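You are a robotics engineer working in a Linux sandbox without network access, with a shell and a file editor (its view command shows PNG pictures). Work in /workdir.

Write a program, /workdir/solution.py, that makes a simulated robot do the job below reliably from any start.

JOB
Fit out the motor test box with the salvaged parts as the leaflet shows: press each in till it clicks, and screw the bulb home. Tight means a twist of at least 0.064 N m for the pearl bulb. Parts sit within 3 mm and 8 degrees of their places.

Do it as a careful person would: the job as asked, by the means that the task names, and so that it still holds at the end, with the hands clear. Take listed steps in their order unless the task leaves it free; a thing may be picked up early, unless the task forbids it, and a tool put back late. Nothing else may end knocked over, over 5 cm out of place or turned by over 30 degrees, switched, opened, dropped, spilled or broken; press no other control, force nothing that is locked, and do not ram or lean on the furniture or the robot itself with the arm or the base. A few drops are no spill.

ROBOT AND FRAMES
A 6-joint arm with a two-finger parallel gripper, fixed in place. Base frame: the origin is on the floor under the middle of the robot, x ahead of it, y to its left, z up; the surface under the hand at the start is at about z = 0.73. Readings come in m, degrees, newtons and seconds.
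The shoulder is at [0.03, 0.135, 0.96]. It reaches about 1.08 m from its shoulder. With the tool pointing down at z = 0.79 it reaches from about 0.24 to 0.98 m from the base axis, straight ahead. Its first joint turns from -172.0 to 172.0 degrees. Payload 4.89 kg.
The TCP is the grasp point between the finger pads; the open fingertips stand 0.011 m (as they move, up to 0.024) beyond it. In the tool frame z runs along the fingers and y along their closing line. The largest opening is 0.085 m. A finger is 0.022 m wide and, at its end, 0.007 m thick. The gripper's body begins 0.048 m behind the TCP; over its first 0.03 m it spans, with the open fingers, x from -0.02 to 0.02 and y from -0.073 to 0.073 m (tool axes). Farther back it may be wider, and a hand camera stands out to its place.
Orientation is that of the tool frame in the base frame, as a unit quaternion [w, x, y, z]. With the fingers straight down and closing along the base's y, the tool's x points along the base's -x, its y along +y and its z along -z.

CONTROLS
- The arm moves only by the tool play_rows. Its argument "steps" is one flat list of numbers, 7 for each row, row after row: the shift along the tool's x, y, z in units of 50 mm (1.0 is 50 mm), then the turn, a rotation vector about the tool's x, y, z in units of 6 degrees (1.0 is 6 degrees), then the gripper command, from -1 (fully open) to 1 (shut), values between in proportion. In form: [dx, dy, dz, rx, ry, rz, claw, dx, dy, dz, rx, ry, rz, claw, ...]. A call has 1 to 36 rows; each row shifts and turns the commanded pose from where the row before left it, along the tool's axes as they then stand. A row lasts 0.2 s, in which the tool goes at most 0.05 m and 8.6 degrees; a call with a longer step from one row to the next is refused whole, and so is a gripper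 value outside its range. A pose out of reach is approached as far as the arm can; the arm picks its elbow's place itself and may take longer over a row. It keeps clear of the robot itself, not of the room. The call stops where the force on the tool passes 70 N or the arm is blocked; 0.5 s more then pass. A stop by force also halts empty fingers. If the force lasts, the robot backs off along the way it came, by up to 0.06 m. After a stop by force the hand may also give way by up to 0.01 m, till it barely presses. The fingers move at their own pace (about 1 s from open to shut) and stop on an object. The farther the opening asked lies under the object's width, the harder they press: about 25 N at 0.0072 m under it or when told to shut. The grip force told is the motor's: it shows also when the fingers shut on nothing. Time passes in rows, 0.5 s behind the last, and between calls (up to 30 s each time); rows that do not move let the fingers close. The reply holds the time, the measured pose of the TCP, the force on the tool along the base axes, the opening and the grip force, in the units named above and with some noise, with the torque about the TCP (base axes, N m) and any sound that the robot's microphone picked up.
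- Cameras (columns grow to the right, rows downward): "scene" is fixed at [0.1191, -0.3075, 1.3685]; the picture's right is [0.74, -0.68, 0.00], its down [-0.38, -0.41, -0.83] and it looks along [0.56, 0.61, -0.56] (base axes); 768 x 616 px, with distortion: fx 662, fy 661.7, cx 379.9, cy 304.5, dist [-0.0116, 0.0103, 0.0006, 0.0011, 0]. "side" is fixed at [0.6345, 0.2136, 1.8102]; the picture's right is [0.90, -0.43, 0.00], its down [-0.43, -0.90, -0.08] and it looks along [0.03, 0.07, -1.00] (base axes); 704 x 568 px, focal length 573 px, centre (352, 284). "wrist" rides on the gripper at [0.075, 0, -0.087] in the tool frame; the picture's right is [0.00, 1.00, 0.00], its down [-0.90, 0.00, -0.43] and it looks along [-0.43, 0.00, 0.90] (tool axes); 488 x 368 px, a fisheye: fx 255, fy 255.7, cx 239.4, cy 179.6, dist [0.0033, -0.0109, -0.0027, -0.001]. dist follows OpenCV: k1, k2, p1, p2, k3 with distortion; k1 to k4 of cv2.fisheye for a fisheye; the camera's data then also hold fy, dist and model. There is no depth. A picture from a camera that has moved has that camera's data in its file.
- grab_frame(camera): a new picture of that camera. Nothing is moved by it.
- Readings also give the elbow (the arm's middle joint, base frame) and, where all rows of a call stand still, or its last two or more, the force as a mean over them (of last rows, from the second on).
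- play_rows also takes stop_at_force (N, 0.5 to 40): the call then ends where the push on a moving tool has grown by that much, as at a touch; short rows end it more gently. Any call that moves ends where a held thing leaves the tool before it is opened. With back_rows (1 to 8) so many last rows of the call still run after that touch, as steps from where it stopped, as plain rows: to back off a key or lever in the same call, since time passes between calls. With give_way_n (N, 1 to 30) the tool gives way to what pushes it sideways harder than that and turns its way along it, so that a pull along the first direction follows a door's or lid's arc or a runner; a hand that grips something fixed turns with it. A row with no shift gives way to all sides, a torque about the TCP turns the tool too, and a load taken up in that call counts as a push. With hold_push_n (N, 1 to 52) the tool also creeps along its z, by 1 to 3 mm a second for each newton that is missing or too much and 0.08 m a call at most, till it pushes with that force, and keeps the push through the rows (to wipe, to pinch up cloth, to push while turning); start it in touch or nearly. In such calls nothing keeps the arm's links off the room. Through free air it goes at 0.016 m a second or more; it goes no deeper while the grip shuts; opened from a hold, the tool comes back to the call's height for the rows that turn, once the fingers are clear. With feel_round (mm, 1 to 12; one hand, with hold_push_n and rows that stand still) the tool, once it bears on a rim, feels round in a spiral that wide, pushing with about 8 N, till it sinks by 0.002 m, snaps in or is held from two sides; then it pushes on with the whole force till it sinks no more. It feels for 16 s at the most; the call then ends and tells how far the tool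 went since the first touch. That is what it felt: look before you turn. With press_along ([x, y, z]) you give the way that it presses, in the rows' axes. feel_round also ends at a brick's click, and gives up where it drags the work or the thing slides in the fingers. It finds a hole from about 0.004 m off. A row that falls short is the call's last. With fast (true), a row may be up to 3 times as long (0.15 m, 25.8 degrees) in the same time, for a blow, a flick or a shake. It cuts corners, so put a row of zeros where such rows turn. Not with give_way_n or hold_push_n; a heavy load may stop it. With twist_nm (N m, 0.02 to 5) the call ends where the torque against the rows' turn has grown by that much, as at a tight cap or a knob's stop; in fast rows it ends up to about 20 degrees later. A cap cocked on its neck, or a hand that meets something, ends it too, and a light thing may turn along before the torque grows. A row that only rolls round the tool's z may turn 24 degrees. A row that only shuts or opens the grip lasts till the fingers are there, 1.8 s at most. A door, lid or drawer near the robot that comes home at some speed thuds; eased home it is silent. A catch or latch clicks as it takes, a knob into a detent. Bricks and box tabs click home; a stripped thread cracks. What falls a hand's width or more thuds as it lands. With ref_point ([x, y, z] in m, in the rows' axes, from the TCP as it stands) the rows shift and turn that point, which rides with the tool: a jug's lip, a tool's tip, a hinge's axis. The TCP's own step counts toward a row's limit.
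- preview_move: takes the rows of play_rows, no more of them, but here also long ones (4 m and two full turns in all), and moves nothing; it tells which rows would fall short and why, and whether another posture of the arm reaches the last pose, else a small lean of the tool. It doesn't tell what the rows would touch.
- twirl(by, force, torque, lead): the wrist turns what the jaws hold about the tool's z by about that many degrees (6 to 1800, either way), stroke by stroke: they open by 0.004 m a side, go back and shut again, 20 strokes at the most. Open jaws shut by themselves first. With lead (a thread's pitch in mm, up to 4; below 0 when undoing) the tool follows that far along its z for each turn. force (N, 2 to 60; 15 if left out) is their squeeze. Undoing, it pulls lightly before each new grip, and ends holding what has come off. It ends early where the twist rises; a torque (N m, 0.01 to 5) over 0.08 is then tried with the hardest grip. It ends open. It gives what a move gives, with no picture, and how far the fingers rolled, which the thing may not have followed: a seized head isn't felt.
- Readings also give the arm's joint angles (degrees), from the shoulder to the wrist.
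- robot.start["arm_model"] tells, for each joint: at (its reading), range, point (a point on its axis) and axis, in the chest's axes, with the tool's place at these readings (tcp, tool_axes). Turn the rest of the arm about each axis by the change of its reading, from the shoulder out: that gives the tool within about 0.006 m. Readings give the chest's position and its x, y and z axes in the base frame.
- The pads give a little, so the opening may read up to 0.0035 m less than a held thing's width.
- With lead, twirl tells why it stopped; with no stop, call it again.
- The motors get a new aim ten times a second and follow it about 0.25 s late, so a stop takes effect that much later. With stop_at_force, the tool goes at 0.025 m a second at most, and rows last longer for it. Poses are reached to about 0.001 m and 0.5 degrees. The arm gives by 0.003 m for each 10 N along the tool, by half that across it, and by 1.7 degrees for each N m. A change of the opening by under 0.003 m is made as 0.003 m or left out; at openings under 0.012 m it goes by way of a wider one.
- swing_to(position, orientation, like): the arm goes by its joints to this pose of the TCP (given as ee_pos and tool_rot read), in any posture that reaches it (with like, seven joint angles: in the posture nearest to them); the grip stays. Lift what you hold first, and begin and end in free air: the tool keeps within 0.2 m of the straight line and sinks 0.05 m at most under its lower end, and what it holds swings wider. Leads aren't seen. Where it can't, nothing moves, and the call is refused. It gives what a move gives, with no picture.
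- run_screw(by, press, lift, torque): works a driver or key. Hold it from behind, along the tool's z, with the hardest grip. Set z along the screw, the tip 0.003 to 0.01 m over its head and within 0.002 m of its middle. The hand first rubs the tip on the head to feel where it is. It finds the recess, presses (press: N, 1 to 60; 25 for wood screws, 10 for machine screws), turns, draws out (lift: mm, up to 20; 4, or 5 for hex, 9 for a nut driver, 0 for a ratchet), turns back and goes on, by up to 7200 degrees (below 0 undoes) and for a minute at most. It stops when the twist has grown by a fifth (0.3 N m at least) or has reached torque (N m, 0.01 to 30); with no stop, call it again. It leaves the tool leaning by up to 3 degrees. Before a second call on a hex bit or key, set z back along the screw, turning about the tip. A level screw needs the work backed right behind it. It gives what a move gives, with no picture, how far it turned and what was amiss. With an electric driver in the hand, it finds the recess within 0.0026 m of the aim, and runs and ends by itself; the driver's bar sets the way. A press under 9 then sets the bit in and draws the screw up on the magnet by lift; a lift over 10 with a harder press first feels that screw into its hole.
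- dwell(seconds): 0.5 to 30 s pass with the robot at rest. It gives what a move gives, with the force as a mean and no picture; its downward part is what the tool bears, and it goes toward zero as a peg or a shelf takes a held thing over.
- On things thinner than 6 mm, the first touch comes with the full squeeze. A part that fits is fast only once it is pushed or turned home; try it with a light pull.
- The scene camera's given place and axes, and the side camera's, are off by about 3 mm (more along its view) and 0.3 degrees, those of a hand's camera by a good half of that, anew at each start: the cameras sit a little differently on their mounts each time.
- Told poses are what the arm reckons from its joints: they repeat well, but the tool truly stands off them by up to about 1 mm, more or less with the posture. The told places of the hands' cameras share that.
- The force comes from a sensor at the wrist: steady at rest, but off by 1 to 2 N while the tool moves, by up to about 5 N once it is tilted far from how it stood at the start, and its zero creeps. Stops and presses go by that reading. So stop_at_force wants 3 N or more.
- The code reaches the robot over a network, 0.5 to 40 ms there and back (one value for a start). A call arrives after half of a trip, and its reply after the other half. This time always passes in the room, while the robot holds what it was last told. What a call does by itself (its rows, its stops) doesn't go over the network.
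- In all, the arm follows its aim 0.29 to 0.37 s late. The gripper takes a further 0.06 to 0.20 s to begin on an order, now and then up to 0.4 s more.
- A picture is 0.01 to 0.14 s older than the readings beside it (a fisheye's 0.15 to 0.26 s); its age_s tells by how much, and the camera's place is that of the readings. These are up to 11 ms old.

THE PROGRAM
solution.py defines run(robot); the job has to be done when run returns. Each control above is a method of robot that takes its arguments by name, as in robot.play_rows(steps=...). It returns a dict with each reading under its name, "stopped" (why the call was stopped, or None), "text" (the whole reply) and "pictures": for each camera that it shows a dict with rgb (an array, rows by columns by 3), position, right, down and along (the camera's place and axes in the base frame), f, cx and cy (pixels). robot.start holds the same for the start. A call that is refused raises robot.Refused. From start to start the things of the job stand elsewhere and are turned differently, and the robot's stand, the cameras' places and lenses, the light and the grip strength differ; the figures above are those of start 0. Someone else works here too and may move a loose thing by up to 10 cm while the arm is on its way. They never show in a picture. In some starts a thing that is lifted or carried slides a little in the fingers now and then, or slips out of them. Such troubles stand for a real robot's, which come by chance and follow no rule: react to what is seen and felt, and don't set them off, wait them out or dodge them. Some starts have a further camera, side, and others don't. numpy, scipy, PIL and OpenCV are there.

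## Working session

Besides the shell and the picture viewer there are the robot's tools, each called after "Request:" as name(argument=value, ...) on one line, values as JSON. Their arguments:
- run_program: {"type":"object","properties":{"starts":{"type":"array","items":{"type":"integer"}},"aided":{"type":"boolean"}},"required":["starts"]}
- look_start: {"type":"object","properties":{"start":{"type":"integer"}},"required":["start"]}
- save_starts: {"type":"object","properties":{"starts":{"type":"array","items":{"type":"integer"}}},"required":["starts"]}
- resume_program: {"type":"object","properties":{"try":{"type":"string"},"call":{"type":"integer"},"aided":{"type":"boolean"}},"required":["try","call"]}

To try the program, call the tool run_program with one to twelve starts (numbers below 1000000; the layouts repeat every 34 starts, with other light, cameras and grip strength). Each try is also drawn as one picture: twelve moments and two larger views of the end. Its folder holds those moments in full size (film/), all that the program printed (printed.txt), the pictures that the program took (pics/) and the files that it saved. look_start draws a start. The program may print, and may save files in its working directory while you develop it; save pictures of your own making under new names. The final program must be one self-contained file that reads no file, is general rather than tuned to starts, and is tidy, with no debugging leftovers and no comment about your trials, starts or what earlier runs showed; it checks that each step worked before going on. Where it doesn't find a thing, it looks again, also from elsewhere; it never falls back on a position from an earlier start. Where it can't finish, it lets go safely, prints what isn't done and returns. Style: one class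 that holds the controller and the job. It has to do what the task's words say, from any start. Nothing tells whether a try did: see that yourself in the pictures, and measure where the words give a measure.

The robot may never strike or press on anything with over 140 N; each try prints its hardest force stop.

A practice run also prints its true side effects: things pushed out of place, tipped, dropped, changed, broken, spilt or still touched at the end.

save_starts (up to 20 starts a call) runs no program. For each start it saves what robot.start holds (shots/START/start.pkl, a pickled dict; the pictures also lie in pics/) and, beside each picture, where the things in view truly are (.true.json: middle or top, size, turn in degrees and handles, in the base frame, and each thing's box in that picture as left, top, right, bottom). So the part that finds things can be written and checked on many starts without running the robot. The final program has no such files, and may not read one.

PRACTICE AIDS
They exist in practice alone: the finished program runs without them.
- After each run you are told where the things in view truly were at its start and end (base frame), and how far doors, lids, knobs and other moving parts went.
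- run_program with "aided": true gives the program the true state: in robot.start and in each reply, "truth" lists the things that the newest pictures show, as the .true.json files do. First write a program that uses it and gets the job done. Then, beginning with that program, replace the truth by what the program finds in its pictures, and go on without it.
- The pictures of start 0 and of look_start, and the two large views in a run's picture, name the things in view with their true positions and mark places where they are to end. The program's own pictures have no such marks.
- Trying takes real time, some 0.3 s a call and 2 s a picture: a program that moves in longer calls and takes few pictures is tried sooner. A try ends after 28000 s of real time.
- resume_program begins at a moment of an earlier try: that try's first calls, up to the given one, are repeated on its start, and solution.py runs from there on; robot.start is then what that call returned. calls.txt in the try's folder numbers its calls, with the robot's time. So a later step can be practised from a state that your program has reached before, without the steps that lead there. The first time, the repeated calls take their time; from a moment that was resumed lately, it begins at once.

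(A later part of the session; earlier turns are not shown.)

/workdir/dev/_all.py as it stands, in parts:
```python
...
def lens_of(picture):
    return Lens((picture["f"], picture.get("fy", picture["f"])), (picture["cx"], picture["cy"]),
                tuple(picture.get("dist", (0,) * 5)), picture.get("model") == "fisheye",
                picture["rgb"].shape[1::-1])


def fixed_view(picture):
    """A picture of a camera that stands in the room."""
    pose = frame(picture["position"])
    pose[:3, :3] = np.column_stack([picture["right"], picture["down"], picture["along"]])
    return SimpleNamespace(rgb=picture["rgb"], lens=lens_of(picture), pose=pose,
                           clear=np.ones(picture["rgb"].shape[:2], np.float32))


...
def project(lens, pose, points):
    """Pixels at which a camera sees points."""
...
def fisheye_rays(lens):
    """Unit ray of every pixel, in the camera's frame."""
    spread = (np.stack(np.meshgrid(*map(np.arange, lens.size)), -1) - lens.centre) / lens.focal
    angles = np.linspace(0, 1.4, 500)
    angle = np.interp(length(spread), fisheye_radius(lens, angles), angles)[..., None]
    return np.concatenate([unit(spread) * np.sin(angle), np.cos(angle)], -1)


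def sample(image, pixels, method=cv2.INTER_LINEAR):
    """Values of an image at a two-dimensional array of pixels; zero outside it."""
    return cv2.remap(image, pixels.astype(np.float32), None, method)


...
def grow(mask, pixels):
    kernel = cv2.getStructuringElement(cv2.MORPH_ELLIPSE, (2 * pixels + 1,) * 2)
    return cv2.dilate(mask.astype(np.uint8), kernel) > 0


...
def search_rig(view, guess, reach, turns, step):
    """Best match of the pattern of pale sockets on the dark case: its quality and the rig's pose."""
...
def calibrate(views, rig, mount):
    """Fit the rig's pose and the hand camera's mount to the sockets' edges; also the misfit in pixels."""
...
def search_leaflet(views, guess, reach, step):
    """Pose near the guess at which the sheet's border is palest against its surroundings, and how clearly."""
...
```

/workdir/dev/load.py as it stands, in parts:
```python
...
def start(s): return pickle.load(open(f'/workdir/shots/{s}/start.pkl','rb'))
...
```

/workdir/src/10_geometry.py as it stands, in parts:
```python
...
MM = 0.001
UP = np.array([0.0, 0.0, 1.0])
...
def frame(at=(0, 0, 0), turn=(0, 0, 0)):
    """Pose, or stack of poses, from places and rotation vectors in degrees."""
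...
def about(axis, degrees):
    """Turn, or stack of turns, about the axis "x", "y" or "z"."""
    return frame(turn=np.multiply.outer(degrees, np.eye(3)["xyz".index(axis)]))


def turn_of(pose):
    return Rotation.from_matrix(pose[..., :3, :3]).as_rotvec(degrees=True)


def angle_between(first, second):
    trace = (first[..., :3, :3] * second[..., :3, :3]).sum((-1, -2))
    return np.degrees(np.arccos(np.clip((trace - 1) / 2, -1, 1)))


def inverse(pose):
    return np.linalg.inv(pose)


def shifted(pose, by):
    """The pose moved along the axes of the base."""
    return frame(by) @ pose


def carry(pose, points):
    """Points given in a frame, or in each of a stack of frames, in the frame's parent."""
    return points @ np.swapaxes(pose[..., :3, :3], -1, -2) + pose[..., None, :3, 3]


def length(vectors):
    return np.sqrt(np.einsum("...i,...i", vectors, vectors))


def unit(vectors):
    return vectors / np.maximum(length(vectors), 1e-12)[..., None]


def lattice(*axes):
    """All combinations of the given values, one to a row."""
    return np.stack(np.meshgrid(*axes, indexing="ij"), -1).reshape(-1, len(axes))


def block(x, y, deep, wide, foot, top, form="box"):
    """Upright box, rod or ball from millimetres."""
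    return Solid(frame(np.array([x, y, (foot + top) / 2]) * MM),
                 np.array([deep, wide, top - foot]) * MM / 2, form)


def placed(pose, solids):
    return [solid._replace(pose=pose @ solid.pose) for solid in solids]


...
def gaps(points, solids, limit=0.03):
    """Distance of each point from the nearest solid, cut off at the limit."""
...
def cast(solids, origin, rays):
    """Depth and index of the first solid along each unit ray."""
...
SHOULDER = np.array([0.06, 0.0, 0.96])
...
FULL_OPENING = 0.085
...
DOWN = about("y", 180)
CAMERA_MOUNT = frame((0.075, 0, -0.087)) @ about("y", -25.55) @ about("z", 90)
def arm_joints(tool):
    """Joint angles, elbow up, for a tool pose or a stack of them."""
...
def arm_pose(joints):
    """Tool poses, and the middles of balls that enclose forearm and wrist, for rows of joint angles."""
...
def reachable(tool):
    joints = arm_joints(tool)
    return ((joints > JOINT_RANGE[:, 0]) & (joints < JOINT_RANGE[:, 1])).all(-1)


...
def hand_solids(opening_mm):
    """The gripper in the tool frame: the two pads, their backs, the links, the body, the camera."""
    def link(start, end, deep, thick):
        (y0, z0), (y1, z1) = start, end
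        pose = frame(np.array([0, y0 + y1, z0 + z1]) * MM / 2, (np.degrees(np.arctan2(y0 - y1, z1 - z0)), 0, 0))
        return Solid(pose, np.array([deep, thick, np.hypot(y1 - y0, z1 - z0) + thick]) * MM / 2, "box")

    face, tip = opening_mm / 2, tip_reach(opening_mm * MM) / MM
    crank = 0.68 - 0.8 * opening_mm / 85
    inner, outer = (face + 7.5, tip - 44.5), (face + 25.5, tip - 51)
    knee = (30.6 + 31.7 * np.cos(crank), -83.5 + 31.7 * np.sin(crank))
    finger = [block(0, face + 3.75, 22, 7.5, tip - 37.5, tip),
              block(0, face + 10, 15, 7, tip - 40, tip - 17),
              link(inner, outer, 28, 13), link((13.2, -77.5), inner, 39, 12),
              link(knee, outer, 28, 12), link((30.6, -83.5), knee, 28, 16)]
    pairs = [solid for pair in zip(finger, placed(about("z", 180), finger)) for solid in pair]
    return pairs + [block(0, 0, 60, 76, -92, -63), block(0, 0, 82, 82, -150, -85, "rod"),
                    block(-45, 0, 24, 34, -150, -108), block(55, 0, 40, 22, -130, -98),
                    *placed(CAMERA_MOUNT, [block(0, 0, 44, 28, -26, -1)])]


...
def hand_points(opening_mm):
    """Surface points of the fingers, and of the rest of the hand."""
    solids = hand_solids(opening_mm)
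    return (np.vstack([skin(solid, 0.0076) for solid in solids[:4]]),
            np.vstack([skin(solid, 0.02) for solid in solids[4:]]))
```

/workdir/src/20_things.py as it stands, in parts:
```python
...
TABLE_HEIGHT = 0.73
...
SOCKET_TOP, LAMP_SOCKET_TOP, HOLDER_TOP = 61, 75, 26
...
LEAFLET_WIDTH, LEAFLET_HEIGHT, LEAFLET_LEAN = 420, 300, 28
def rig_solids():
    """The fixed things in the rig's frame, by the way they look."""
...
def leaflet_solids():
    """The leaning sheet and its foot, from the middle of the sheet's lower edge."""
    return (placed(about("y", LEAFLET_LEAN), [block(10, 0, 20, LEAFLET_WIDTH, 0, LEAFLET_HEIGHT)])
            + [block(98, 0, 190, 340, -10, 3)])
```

View /workdir/pics/a.png

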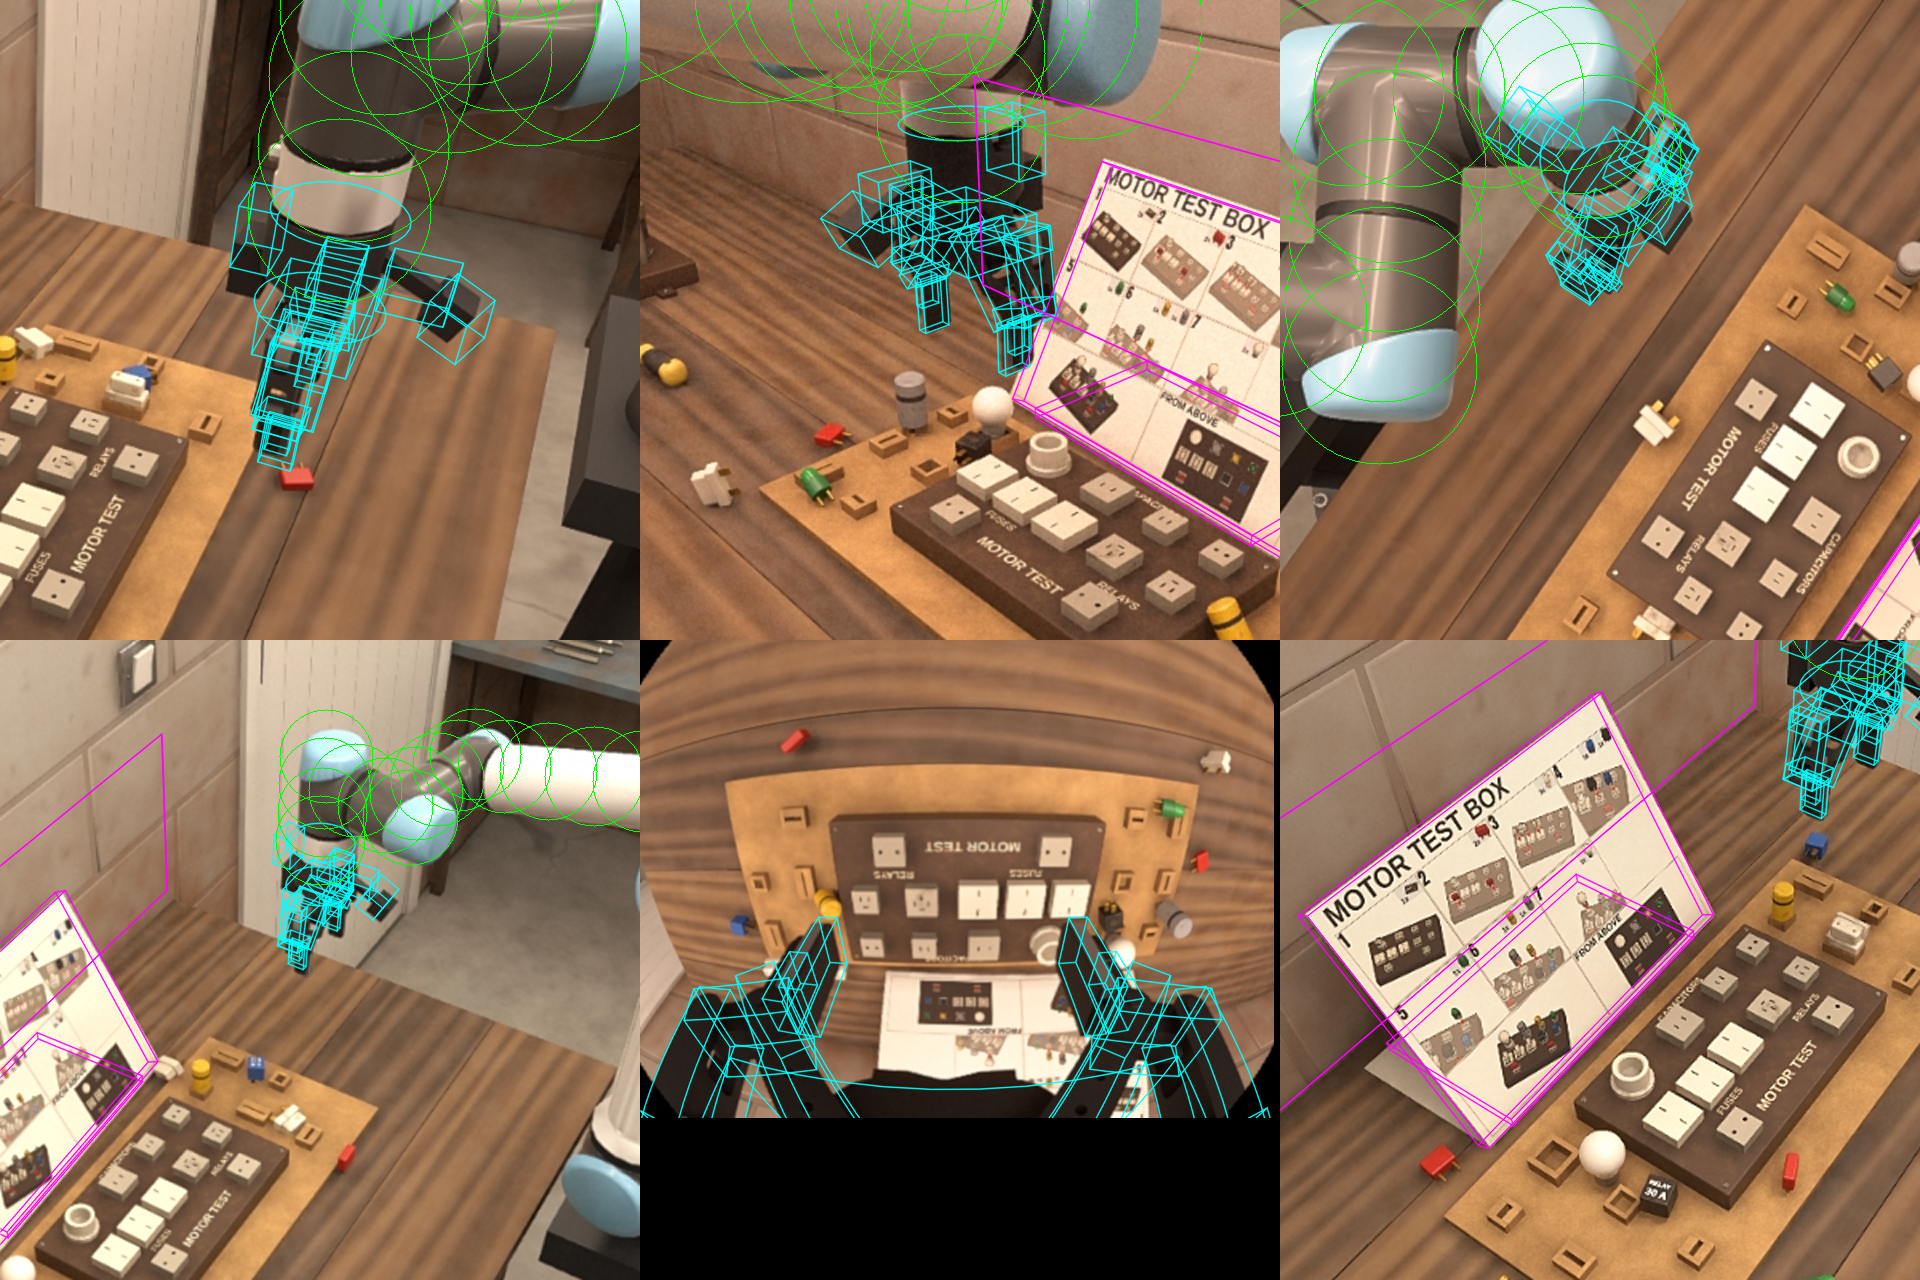

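```bash
cd /workdir; python3 - <<'E'
import re
f='src/10_geometry.py'; s=open(f).read()
s=s.replace("block(0, 0, 60, 76, -92, -63)","block(0, 0, 60, 76, -92, -60)").replace("block(-45, 0, 24, 34, -150, -108)","block(-45, 0, 24, 36, -135, -88)")
open(f,'w').write(s)
f='src/20_things.py'; s=open(f).read()
s=s.replace("block(98, 0, 190, 340, -10, 3)","block(98, 0, 190, LEAFLET_WIDTH, -10, 3)")
open(f,'w').write(s)
E
cat > src/50_paths.py <<'E'
# ---------------------------------------------------------------- paths and viewpoints

ROW_SHIFT, ROW_TURN = 0.045, 8.0
ARM_RADIUS = 0.058


def clearance(tools, opening, solids, load=None, limit=0.03):
    """Least gap between the solids and the hand, the arm or the load's points, for each tool pose."""
    fingers, rest = hand_points(round(opening / MM))
    fine = fingers if load is None else np.vstack([fingers, load])
    balls = arm_pose(arm_joints(tools))[1]
    return np.min([gaps(carry(tools, fine), solids, limit).min(1),
                   gaps(carry(tools, rest), solids, limit + 0.002).min(1) - 0.002,
                   gaps(balls, solids, limit + ARM_RADIUS).min(1) - ARM_RADIUS], 0)


def straight(start, goal, shift=ROW_SHIFT):
    """Evenly spaced poses on the straight line to the goal."""
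    way, turn = goal[:3, 3] - start[:3, 3], turn_of(inverse(start) @ goal)
    count = int(max(length(way) / shift, length(turn) / ROW_TURN)) + 1
    shares = np.arange(1, count + 1)[:, None] / count
    return frame(shares * way) @ start @ frame(turn=shares * turn)


def by_joints(start, goal, pace=1.0):
    """Poses to the goal with all joints turning evenly, spaced by a share of the longest row."""
    first, last = arm_joints(start), arm_joints(goal)
    shares = np.linspace(0, 1, 41)
    dense = arm_pose(first + shares[:, None] * (last - first))[0]
    rows = np.maximum(length(np.diff(dense[:, :3, 3], axis=0)) / ROW_SHIFT,
                      angle_between(dense[:-1], dense[1:]) / ROW_TURN)
    progress = np.r_[0, np.cumsum(rows + 1e-9)] / pace
    shares = np.interp(np.linspace(0, progress[-1], int(progress[-1]) + 2)[1:], progress, shares)
    return arm_pose(first + shares[:, None] * (last - first))[0]


def travel_time(start, goals):
    turns = np.degrees(np.abs(arm_joints(goals)[..., 5] - arm_joints(start)[..., 5]))
    return 0.2 * np.maximum(length(goals[..., :3, 3] - start[..., :3, 3]) / ROW_SHIFT,
                            np.maximum(angle_between(start, goals), turns - 30) / ROW_TURN)


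def raised(tool, height, inward=0.0):
    """The pose lifted to a height and drawn towards the robot, as far as the reach demands."""
    tool = shifted(tool, UP * max(height - tool[2, 3], 0))
    home = unit((SHOULDER - tool[:3, 3]) * (1, 1, 0))
    choices = shifted(tool, np.outer(inward + np.arange(0, 0.2, 0.005), home))
    return choices[(arm_joints(choices)[:, 2] > np.radians(12)).argmax()]


def route(start, goal, opening, solids, load):
    """Stations of the lowest free way to the goal, or None."""
    needed = min(0.016, clearance(np.array([start, goal]), opening, solids, load).min() - 0.002)
    base = min(start[2, 3], goal[2, 3])
    for inward, rise in product((0, 0.1), (0, 0.03, 0.06, 0.09, 0.12, 0.16, 0.22)):
        stations = [start]
        for pose in (raised(start, base + rise), raised(start, base + rise, inward),
                     raised(goal, base + rise, inward), raised(goal, base + rise), goal):
            if not np.allclose(pose, stations[-1], atol=1e-5):
                stations.append(pose)
        if all(clearance(by_joints(*leg, 0.4), opening, solids, load).min() > needed
               for leg in zip(stations, stations[1:])):
            return stations[1:]
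    return None


def viewpoints(target):
    """Tool poses from which the hand camera has the target in the open part of its picture."""
    turns = (about("z", np.arange(0, 360, 22.5))[:, None] @ about("y", [-42, -32, -18, 0, 15]) @ DOWN)
    rays = unit(np.array([(0, -0.35, 1), (0, 0, 1), (0, 0.25, 1), (0.45, -0.15, 1), (-0.45, -0.15, 1)]))
    spots = carry(CAMERA_MOUNT, np.vstack([rays * far for far in (0.12, 0.15, 0.19, 0.25)]))
    return (frame(target) @ turns.reshape(-1, 1, 4, 4) @ frame(-spots)).reshape(-1, 4, 4)


def share_in_sight(points, eyes, solids):
    """Share of the points that is in sight from each of the eyes."""
    return np.mean([cast(solids, point, unit(eyes - point))[0] > length(eyes - point) for point in points], 0)


E
cat > src/70_control.py <<'E'
# ---------------------------------------------------------------- controller and job

class BoxFitter:
    """Drives the robot and does the job. A step that does not work out raises RuntimeError."""

    def __init__(self, robot):
        self.robot = robot
        self.mount = CAMERA_MOUNT
        self.rig = self.leaflet = self.held = None
        self.parts, self.views, self.hand_masks = [], [], {}
        self.claw = -1.0
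        self.sounds = ""
        self.read(robot.start)
        self.aim = self.tool

    # ------------------------------------------------------------ moving

    def read(self, reply):
        self.tool = frame(reply["ee_pos"])
        self.tool[:3, :3] = Rotation.from_quat(np.roll(reply["tool_rot"], -1)).as_matrix()
        self.opening = reply["opening"]
        self.force = np.array(reply.get("mean force", reply["ft_force"]))
        self.sounds += str(reply.get("heard", ""))
        return reply

    def play(self, poses, **options):
        """Run the tool through the poses, a row for each; returns why it stopped early, or None."""
        for first in range(0, len(poses), 36):
            steps = []
            for pose in poses[first:first + 36]:
                step, self.aim = inverse(self.aim) @ pose, pose
                steps += [*(step[:3, 3] / 0.05).tolist(), *(turn_of(step) / 6).tolist(), self.claw]
            reply = self.read(self.robot.play_rows(steps=steps, **options))
            if reply["stopped"] or "hold_push_n" in options:
                self.aim = self.tool
                return reply["stopped"]
        drift = inverse(self.aim) @ self.tool
        self.aim = self.aim @ frame(0.25 * drift[:3, 3], 0.25 * turn_of(drift))
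        return None

    def slide(self, goal, shift=0.02, **options):
        """Move in a straight line."""
        return self.play([*straight(self.aim, goal, shift), goal], **options)

    def travel(self, goal):
        """Move to the goal by a way that keeps clear of everything known."""
        load = None if self.held is None else carry(self.held.grip, KINDS[self.held.kind].points)
        stations = route(self.aim, goal, self.opening, self.obstacles(self.held), load)
        if stations is None:
            raise RuntimeError("there is no free way")
        poses = [self.aim]
        for station in stations:
            poses += [*by_joints(poses[-1], station), station]
        stopped = self.play(poses[1:] + [goal])
        if stopped or length(self.tool[:3, 3] - goal[:3, 3]) > 0.004 or angle_between(self.tool, goal) > 2:
            self.aim = self.tool
            raise RuntimeError(f"the arm did not arrive ({stopped})")

    def set_opening(self, opening):
        self.claw = float(np.clip(1 - 2 * opening / FULL_OPENING, -1, 1))
        self.play([self.aim])

    def obstacles(self, *apart):
        """All known solids, apart from those of the given parts."""
        solids = placed(self.rig, sum(rig_solids().values(), [])) + placed(self.leaflet, leaflet_solids())
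        for part in self.parts:
            if part.pose is not None and not any(part is other for other in apart):
                solids += placed(part.pose, KINDS[part.kind].bulk)
        return solids

    # ------------------------------------------------------------ looking

    def look(self):
        """Take a picture with the hand camera and keep it."""
        picture = self.robot.grab_frame(camera="wrist")["pictures"]["wrist"]
        lens, opening = lens_of(picture), round(self.opening / MM)
        if opening not in self.hand_masks:
            rays = fisheye_rays(lens)
            hand = cast(hand_solids(opening)[:13], self.mount[:3, 3], rays @ self.mount[:3, :3].T)[1]
            hidden = grow(hand >= 0, 2) | grow(hand >= 2, 5) | (rays[..., 2] < np.cos(0.96))
            self.hand_masks[opening] = 1 - hidden.astype(np.float32)
        self.views.append(SimpleNamespace(rgb=picture["rgb"], lens=lens, tool=self.tool,
                                          pose=self.tool @ self.mount, clear=self.hand_masks[opening]))
        return self.views[-1]

    def look_from(self, tool):
        """Look from the nearest free pose above the given one or nearer to the robot."""
        choices = np.array([raised(tool, tool[2, 3] + rise, inward)
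                            for inward, rise in product((0, 0.02, 0.05, 0.1), (0, 0.03, 0.06))])
        free = reachable(choices) & (clearance(choices, self.opening, self.obstacles()) > 0.025)
        if free.any():
            self.travel(choices[free.argmax()])
            self.look()

    def look_at(self, points, screens, earlier):
        """Look at points past the screens, from close by and from another side than the earlier eyes."""
        target = points.mean(0)
        tools = viewpoints(target)
        tools = tools[reachable(tools)]
        eyes = (tools @ self.mount)[:, :3, 3]
        apart = np.ones(len(tools))
        for eye in earlier:
            apart = np.minimum(apart, length(unit(eyes - target) - unit(eye - target)) / 0.85)
        worth = share_in_sight(points, eyes, screens) * (0.1 + apart) * (0.15 / length(eyes - target)) ** 0.6
        order = np.argsort(-worth / (1 + 0.08 * travel_time(self.aim, tools)))
        order = order[worth[order] > 0.05]
        for batch in np.array_split(order, len(order) // 60 + 1):
            free = batch[clearance(tools[batch], self.opening, self.obstacles()) > 0.014] if len(batch) else []
            if len(free):
                self.travel(tools[free[0]])
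                return self.look()
        return None

    def find_rig(self):
        """Find box and leaflet from afar, then measure them, and the camera's mount, from close by."""
        pictures = self.robot.start["pictures"]
        for swing in (0, -25, 50):
            if swing:
                self.slide(about("z", swing) @ self.aim, ROW_SHIFT)
                pictures = {name: self.robot.grab_frame(camera=name)["pictures"][name] for name in pictures}
            views = [fixed_view(picture) for picture in pictures.values()]
            found = [search_rig(view, frame((0.55, 0.15, TABLE_HEIGHT)), 0.7, np.arange(-180, 180, 6), 0.006)
                     for view in views]
            best = np.argmax([quality for quality, _ in found])
            quality, self.rig = search_rig(views[best], found[best][1], 0.02, np.arange(-4, 5), 0.003)
            if quality > 0.65 and self.measure_rig(views):
                return
        raise RuntimeError("the test box was not found")

    def measure_rig(self, far_views):
        self.leaflet, _ = search_leaflet(far_views, self.rig @ frame((0.2, 0, 0)), (7, 25, 5), 0.01)
        self.views = []
        for yaw, lean, y, far in ((0, 0, 0, 0.3), (-80, 22, -0.06, 0.22), (0, -20, 0, 0.22), (80, 22, 0.06, 0.22)):
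            spot = carry(CAMERA_MOUNT, np.array([(0, -0.1 * far, far)]))[0]
            self.look_from(self.rig @ frame((-0.01, y, SOCKET_TOP * MM), (0, 0, yaw))
                           @ about("y", lean) @ DOWN @ frame(-spot))
        if len(self.views) < 3:
            return False
        _, rig = search_rig(self.views[0], self.rig, 0.024, np.arange(-3, 3.1, 0.5), 0.0015)
        rig, mount, misfit = calibrate(self.views, rig, CAMERA_MOUNT)
        if misfit > 0.5:
            return False
        self.rig, self.mount, self.hand_masks = rig, mount, {}
        for view in self.views:
            view.pose = view.tool @ mount
        return True

    def sweep(self):
        """Look down on the whole working area."""
        for x, y in ((0.1, 0.17), (0.1, 0.36), (-0.13, 0.33), (-0.13, 0.11),
                     (-0.13, -0.11), (-0.13, -0.33), (0.1, -0.36), (0.1, -0.17), (0.1, 0)):
            self.look_from(self.rig @ frame((x, y, 0.2)) @ DOWN)
        self.leaflet, _ = search_leaflet(self.views[-13:], self.leaflet, (6, 6, 4), 0.004)
        self.leaflet, _ = search_leaflet(self.views[-13:], self.leaflet, (4, 4, 4), 0.001)

E
cat > build.py <<'E'
import glob,sys
s=''.join(open(f).read() for f in sorted(glob.glob('/workdir/src/*.py')))
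for f in sys.argv[1:]: s+='\n\n'+open(f).read()
open('/workdir/solution.py','w').write(s); compile(s,'solution.py','exec'); print(len(s.splitlines()),'lines')
E
cat > dev/h_collect.py <<'E'
import pickle,time,traceback
cv2.setNumThreads(1)
KINDS={}
def run(robot):
    f=BoxFitter(robot); T=[t for t in robot.start['truth'] if t['size'][0]<.1]; t0=time.time(); marks=[]
    try:
        f.find_rig(); print(f.rig[:3,3],turn_of(f.rig),(inverse(CAMERA_MOUNT)@f.mount)[:3,3],turn_of(inverse(CAMERA_MOUNT)@f.mount))
        f.sweep(); marks.append(len(f.views))
        for i,t in enumerate(T):
            d=1000*(np.hypot(*t['size'][:2]) if t['tilt']==0 else np.linalg.norm(t['size']))
            KINDS[i]=SimpleNamespace(bulk=[block(0,0,d,d,0,(t['foot_top_z'][1]-.73)*1000,'rod')]); f.parts.append(SimpleNamespace(kind=i,pose=frame((*t['centre'][:2],.73)),t=t))
        todo=list(f.parts)
        while todo:
            p=min(todo,key=lambda p:length(p.pose[:2,3]-f.tool[:2,3])); todo=[q for q in todo if q is not p]; c=np.array([p.t['centre']])
            for k in range(3):
                eyes=[]
                for v in f.views:
                    e=v.pose[:3,3]
                    if length(e-c[0])<.24 and sample(v.clear,project(v.lens,v.pose,c+lattice(*[[-.012,.012]]*3))[None]).min()>.9 and share_in_sight(c,e[None],f.obstacles(p))[0] and all(length(unit(e-c[0])-unit(o-c[0]))>.45 for o in eyes): eyes.append(e)
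                if len(eyes)>=3: break
                f.look_at(c+lattice([-.01,.01],[-.01,.01],[0]),f.obstacles(p),eyes)
            if p.t['tilt']<45 and p.t['name'] in('grey capacitor','yellow capacitor','green pilot light') and abs(p.t['foot_top_z'][0]-.744)>.0005:
                z=p.t['foot_top_z'][0]; w=p.t['size'][0]*1000; eyes=[]
                pts=np.r_[c[0,:2],z+.004]+lattice([-.003,.003],[-.003,.003],[-.002,.002])
                for k in range(2):
                    v=f.look_at(pts,f.obstacles(p)+placed(frame((*c[0,:2],z)),[block(0,0,w,w,12,50,'rod')]),eyes)
                    if v is None: print('no low view',p.t['name']); break
                    eyes.append(v.pose[:3,3])
        f.travel(raised(f.aim,.95,.02))
    except Exception: traceback.print_exc()
    pickle.dump(dict(views=[dict(rgb=v.rgb,lens=tuple(v.lens),tool=v.tool,pose=v.pose) for v in f.views],clear=f.views[-1].clear,rig=f.rig,leaflet=f.leaflet,mount=f.mount,truth=robot.start['truth'],end=robot.grab_frame(camera='scene')['truth'],marks=marks),open('data.pkl','wb'))
    print(len(f.views),'views',time.time()-t0,time.process_time()); print(' '*1500)
E
python3 build.py dev/h_collect.py
```

```text
717 lines
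```

Request:
run_program(starts=[0,25], aided=true)

```text
start 0: the program ran to its end; ended at 117 s after 73 calls; force stops 0; side effects: none; picture: runs/008_start0/film.png
truly, at the start (base frame, m): porcelain fuse middle [0.817, 0.062, 0.741], turned -3.0 degrees; porcelain fuse middle [0.479, 0.613, 0.752], turned -131.0 degrees; porcelain fuse middle [0.811, -0.037, 0.75], turned 12.0 degrees; black relay middle [0.707, 0.473, 0.756], turned 25.0 degrees; blue relay middle [0.742, -0.086, 0.742], turned -4.0 degrees; grey capacitor middle [0.705, 0.574, 0.776], turned -144.0 degrees; yellow capacitor middle [0.679, 0.088, 0.768], turned 60.0 degrees; green pilot light middle [0.551, 0.532, 0.757], turned -9.0 degrees; red jumper link middle [0.635, 0.634, 0.736], turned 24.0 degrees; red jumper link middle [0.476, 0.07, 0.748], turned -57.0 degrees; pearl bulb middle [0.75, 0.485, 0.778], turned -90.0 degrees; motor test box middle [0.67, 0.27, 0.773], turned -90.0 degrees; fittings board middle [0.66, 0.27, 0.745], turned -90.0 degrees; leaflet middle [0.928, 0.353, 0.863], turned -93.0 degrees
truly, at the end (base frame, m): porcelain fuse middle [0.817, 0.062, 0.741], turned -3.0 degrees; porcelain fuse middle [0.479, 0.613, 0.752], turned -131.0 degrees; porcelain fuse middle [0.811, -0.037, 0.75], turned 12.0 degrees; black relay middle [0.707, 0.473, 0.756], turned 25.0 degrees; blue relay middle [0.742, -0.086, 0.742], turned -4.0 degrees; grey capacitor middle [0.705, 0.574, 0.776], turned -144.0 degrees; yellow capacitor middle [0.679, 0.088, 0.768], turned 60.0 degrees; green pilot light middle [0.551, 0.532, 0.757], turned -9.0 degrees; red jumper link middle [0.635, 0.634, 0.736], turned 24.0 degrees; red jumper link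 middle [0.476, 0.07, 0.748], turned -57.0 degrees; pearl bulb middle [0.75, 0.485, 0.778], turned -90.0 degrees; cross screwdriver middle [0.565, 0.98, 0.745], turned 90.0 degrees; motor test box middle [0.67, 0.27, 0.773], turned -90.0 degrees; fittings board middle [0.66, 0.27, 0.745], turned -90.0 degrees
[0.66987086 0.27000858 0.7306969 ] [0.        0.        0.0861312] [ 0.00200775 -0.00020327 -0.00056288] [ 0.11484618  0.07681    -0.02211702]
no low view yellow capacitor
35 views 104.41961884498596 5.360621467

start 25: the program ran to its end; ended at 126 s after 82 calls; force stops 0; side effects: none; picture: runs/008_start25/film.png
truly, at the start (base frame, m): porcelain fuse middle [0.677, 0.473, 0.743], turned -111.0 degrees; porcelain fuse middle [0.116, 0.532, 0.74], turned -116.0 degrees; porcelain fuse middle [0.722, 0.296, 0.752], turned -143.0 degrees; black relay middle [0.544, 0.616, 0.754], turned 47.0 degrees; blue relay middle [0.627, 0.271, 0.761], turned -154.0 degrees; grey capacitor middle [0.33, 0.824, 0.764], turned 73.0 degrees; yellow capacitor middle [0.599, 0.38, 0.755], turned -44.0 degrees; green pilot light middle [0.26, 0.505, 0.765], turned 160.0 degrees; red jumper link middle [0.267, 0.616, 0.76], turned -39.0 degrees; red jumper link middle [0.552, 0.235, 0.76], turned 46.0 degrees; pearl bulb middle [0.394, 0.713, 0.778], turned -81.0 degrees; motor test box middle [0.46, 0.488, 0.773], turned -45.0 degrees
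truly, at the end (base frame, m): porcelain fuse middle [0.677, 0.473, 0.743], turned -111.0 degrees; porcelain fuse middle [0.116, 0.532, 0.74], turned -116.0 degrees; porcelain fuse middle [0.722, 0.296, 0.752], turned -143.0 degrees; black relay middle [0.544, 0.616, 0.754], turned 47.0 degrees; blue relay middle [0.627, 0.271, 0.761], turned -154.0 degrees; grey capacitor middle [0.33, 0.824, 0.764], turned 73.0 degrees; yellow capacitor middle [0.599, 0.38, 0.755], turned -44.0 degrees; green pilot light middle [0.26, 0.505, 0.765], turned 160.0 degrees; red jumper link middle [0.267, 0.616, 0.76], turned -39.0 degrees; red jumper link middle [0.552, 0.235, 0.76], turned 46.0 degrees; pearl bulb middle [0.394, 0.713, 0.778], turned -81.0 degrees; cross screwdriver middle [-0.117, 0.916, 0.745], turned 135.0 degrees; motor test box middle [0.46, 0.488, 0.773], turned -45.0 degrees; fittings board middle [0.453, 0.481, 0.745], turned -45.0 degrees
[0.45929247 0.48789324 0.730125  ] [ 0.          0.         45.19672432] [ 0.00011096  0.00057575 -0.00383842] [-0.03695031  0.32700421 -0.18723291]
40 views 116.09316968917847 5.548261421
```

```bash
cd /workdir; for d in runs/008*; do echo $d; grep -v '^ *$' $d/printed.txt; done; df -h /workdir | tail -1
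```

```text
runs/008_start0
[0.66987086 0.27000858 0.7306969 ] [0.        0.        0.0861312] [ 0.00200775 -0.00020327 -0.00056288] [ 0.11484618  0.07681    -0.02211702]
no low view yellow capacitor
35 views 104.41961884498596 5.360621467
runs/008_start25
[0.45929247 0.48789324 0.730125  ] [ 0.          0.         45.19672432] [ 0.00011096  0.00057575 -0.00383842] [-0.03695031  0.32700421 -0.18723291]
40 views 116.09316968917847 5.548261421
/dev/vda        252G  1.8G   80G   3% /
```

```bash
cd /workdir && ls && wc -l src/*.py dev/*.py && cat build.py
```

```text
build.py
dev
pics
runs
shots
solution.py
src
start0
survey.py
  246 src/10_geometry.py
   45 src/20_things.py
  158 src/30_camera.py
   79 src/50_paths.py
  155 src/70_control.py
  449 dev/_all.py
   59 dev/base.py
   32 dev/cam.py
   32 dev/h_collect.py
   25 dev/load.py
    9 dev/mont.py
   15 dev/t1.py
   10 dev/t2.py
   43 dev/t3.py
    8 dev/t4.py
   15 dev/t5.py
   14 dev/t6.py
   18 dev/t7.py
 1412 total
import glob,sys
s=''.join(open(f).read() for f in sorted(glob.glob('/workdir/src/*.py')))
for f in sys.argv[1:]: s+='\n\n'+open(f).read()
open('/workdir/solution.py','w').write(s); compile(s,'solution.py','exec'); print(len(s.splitlines()),'lines')
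```

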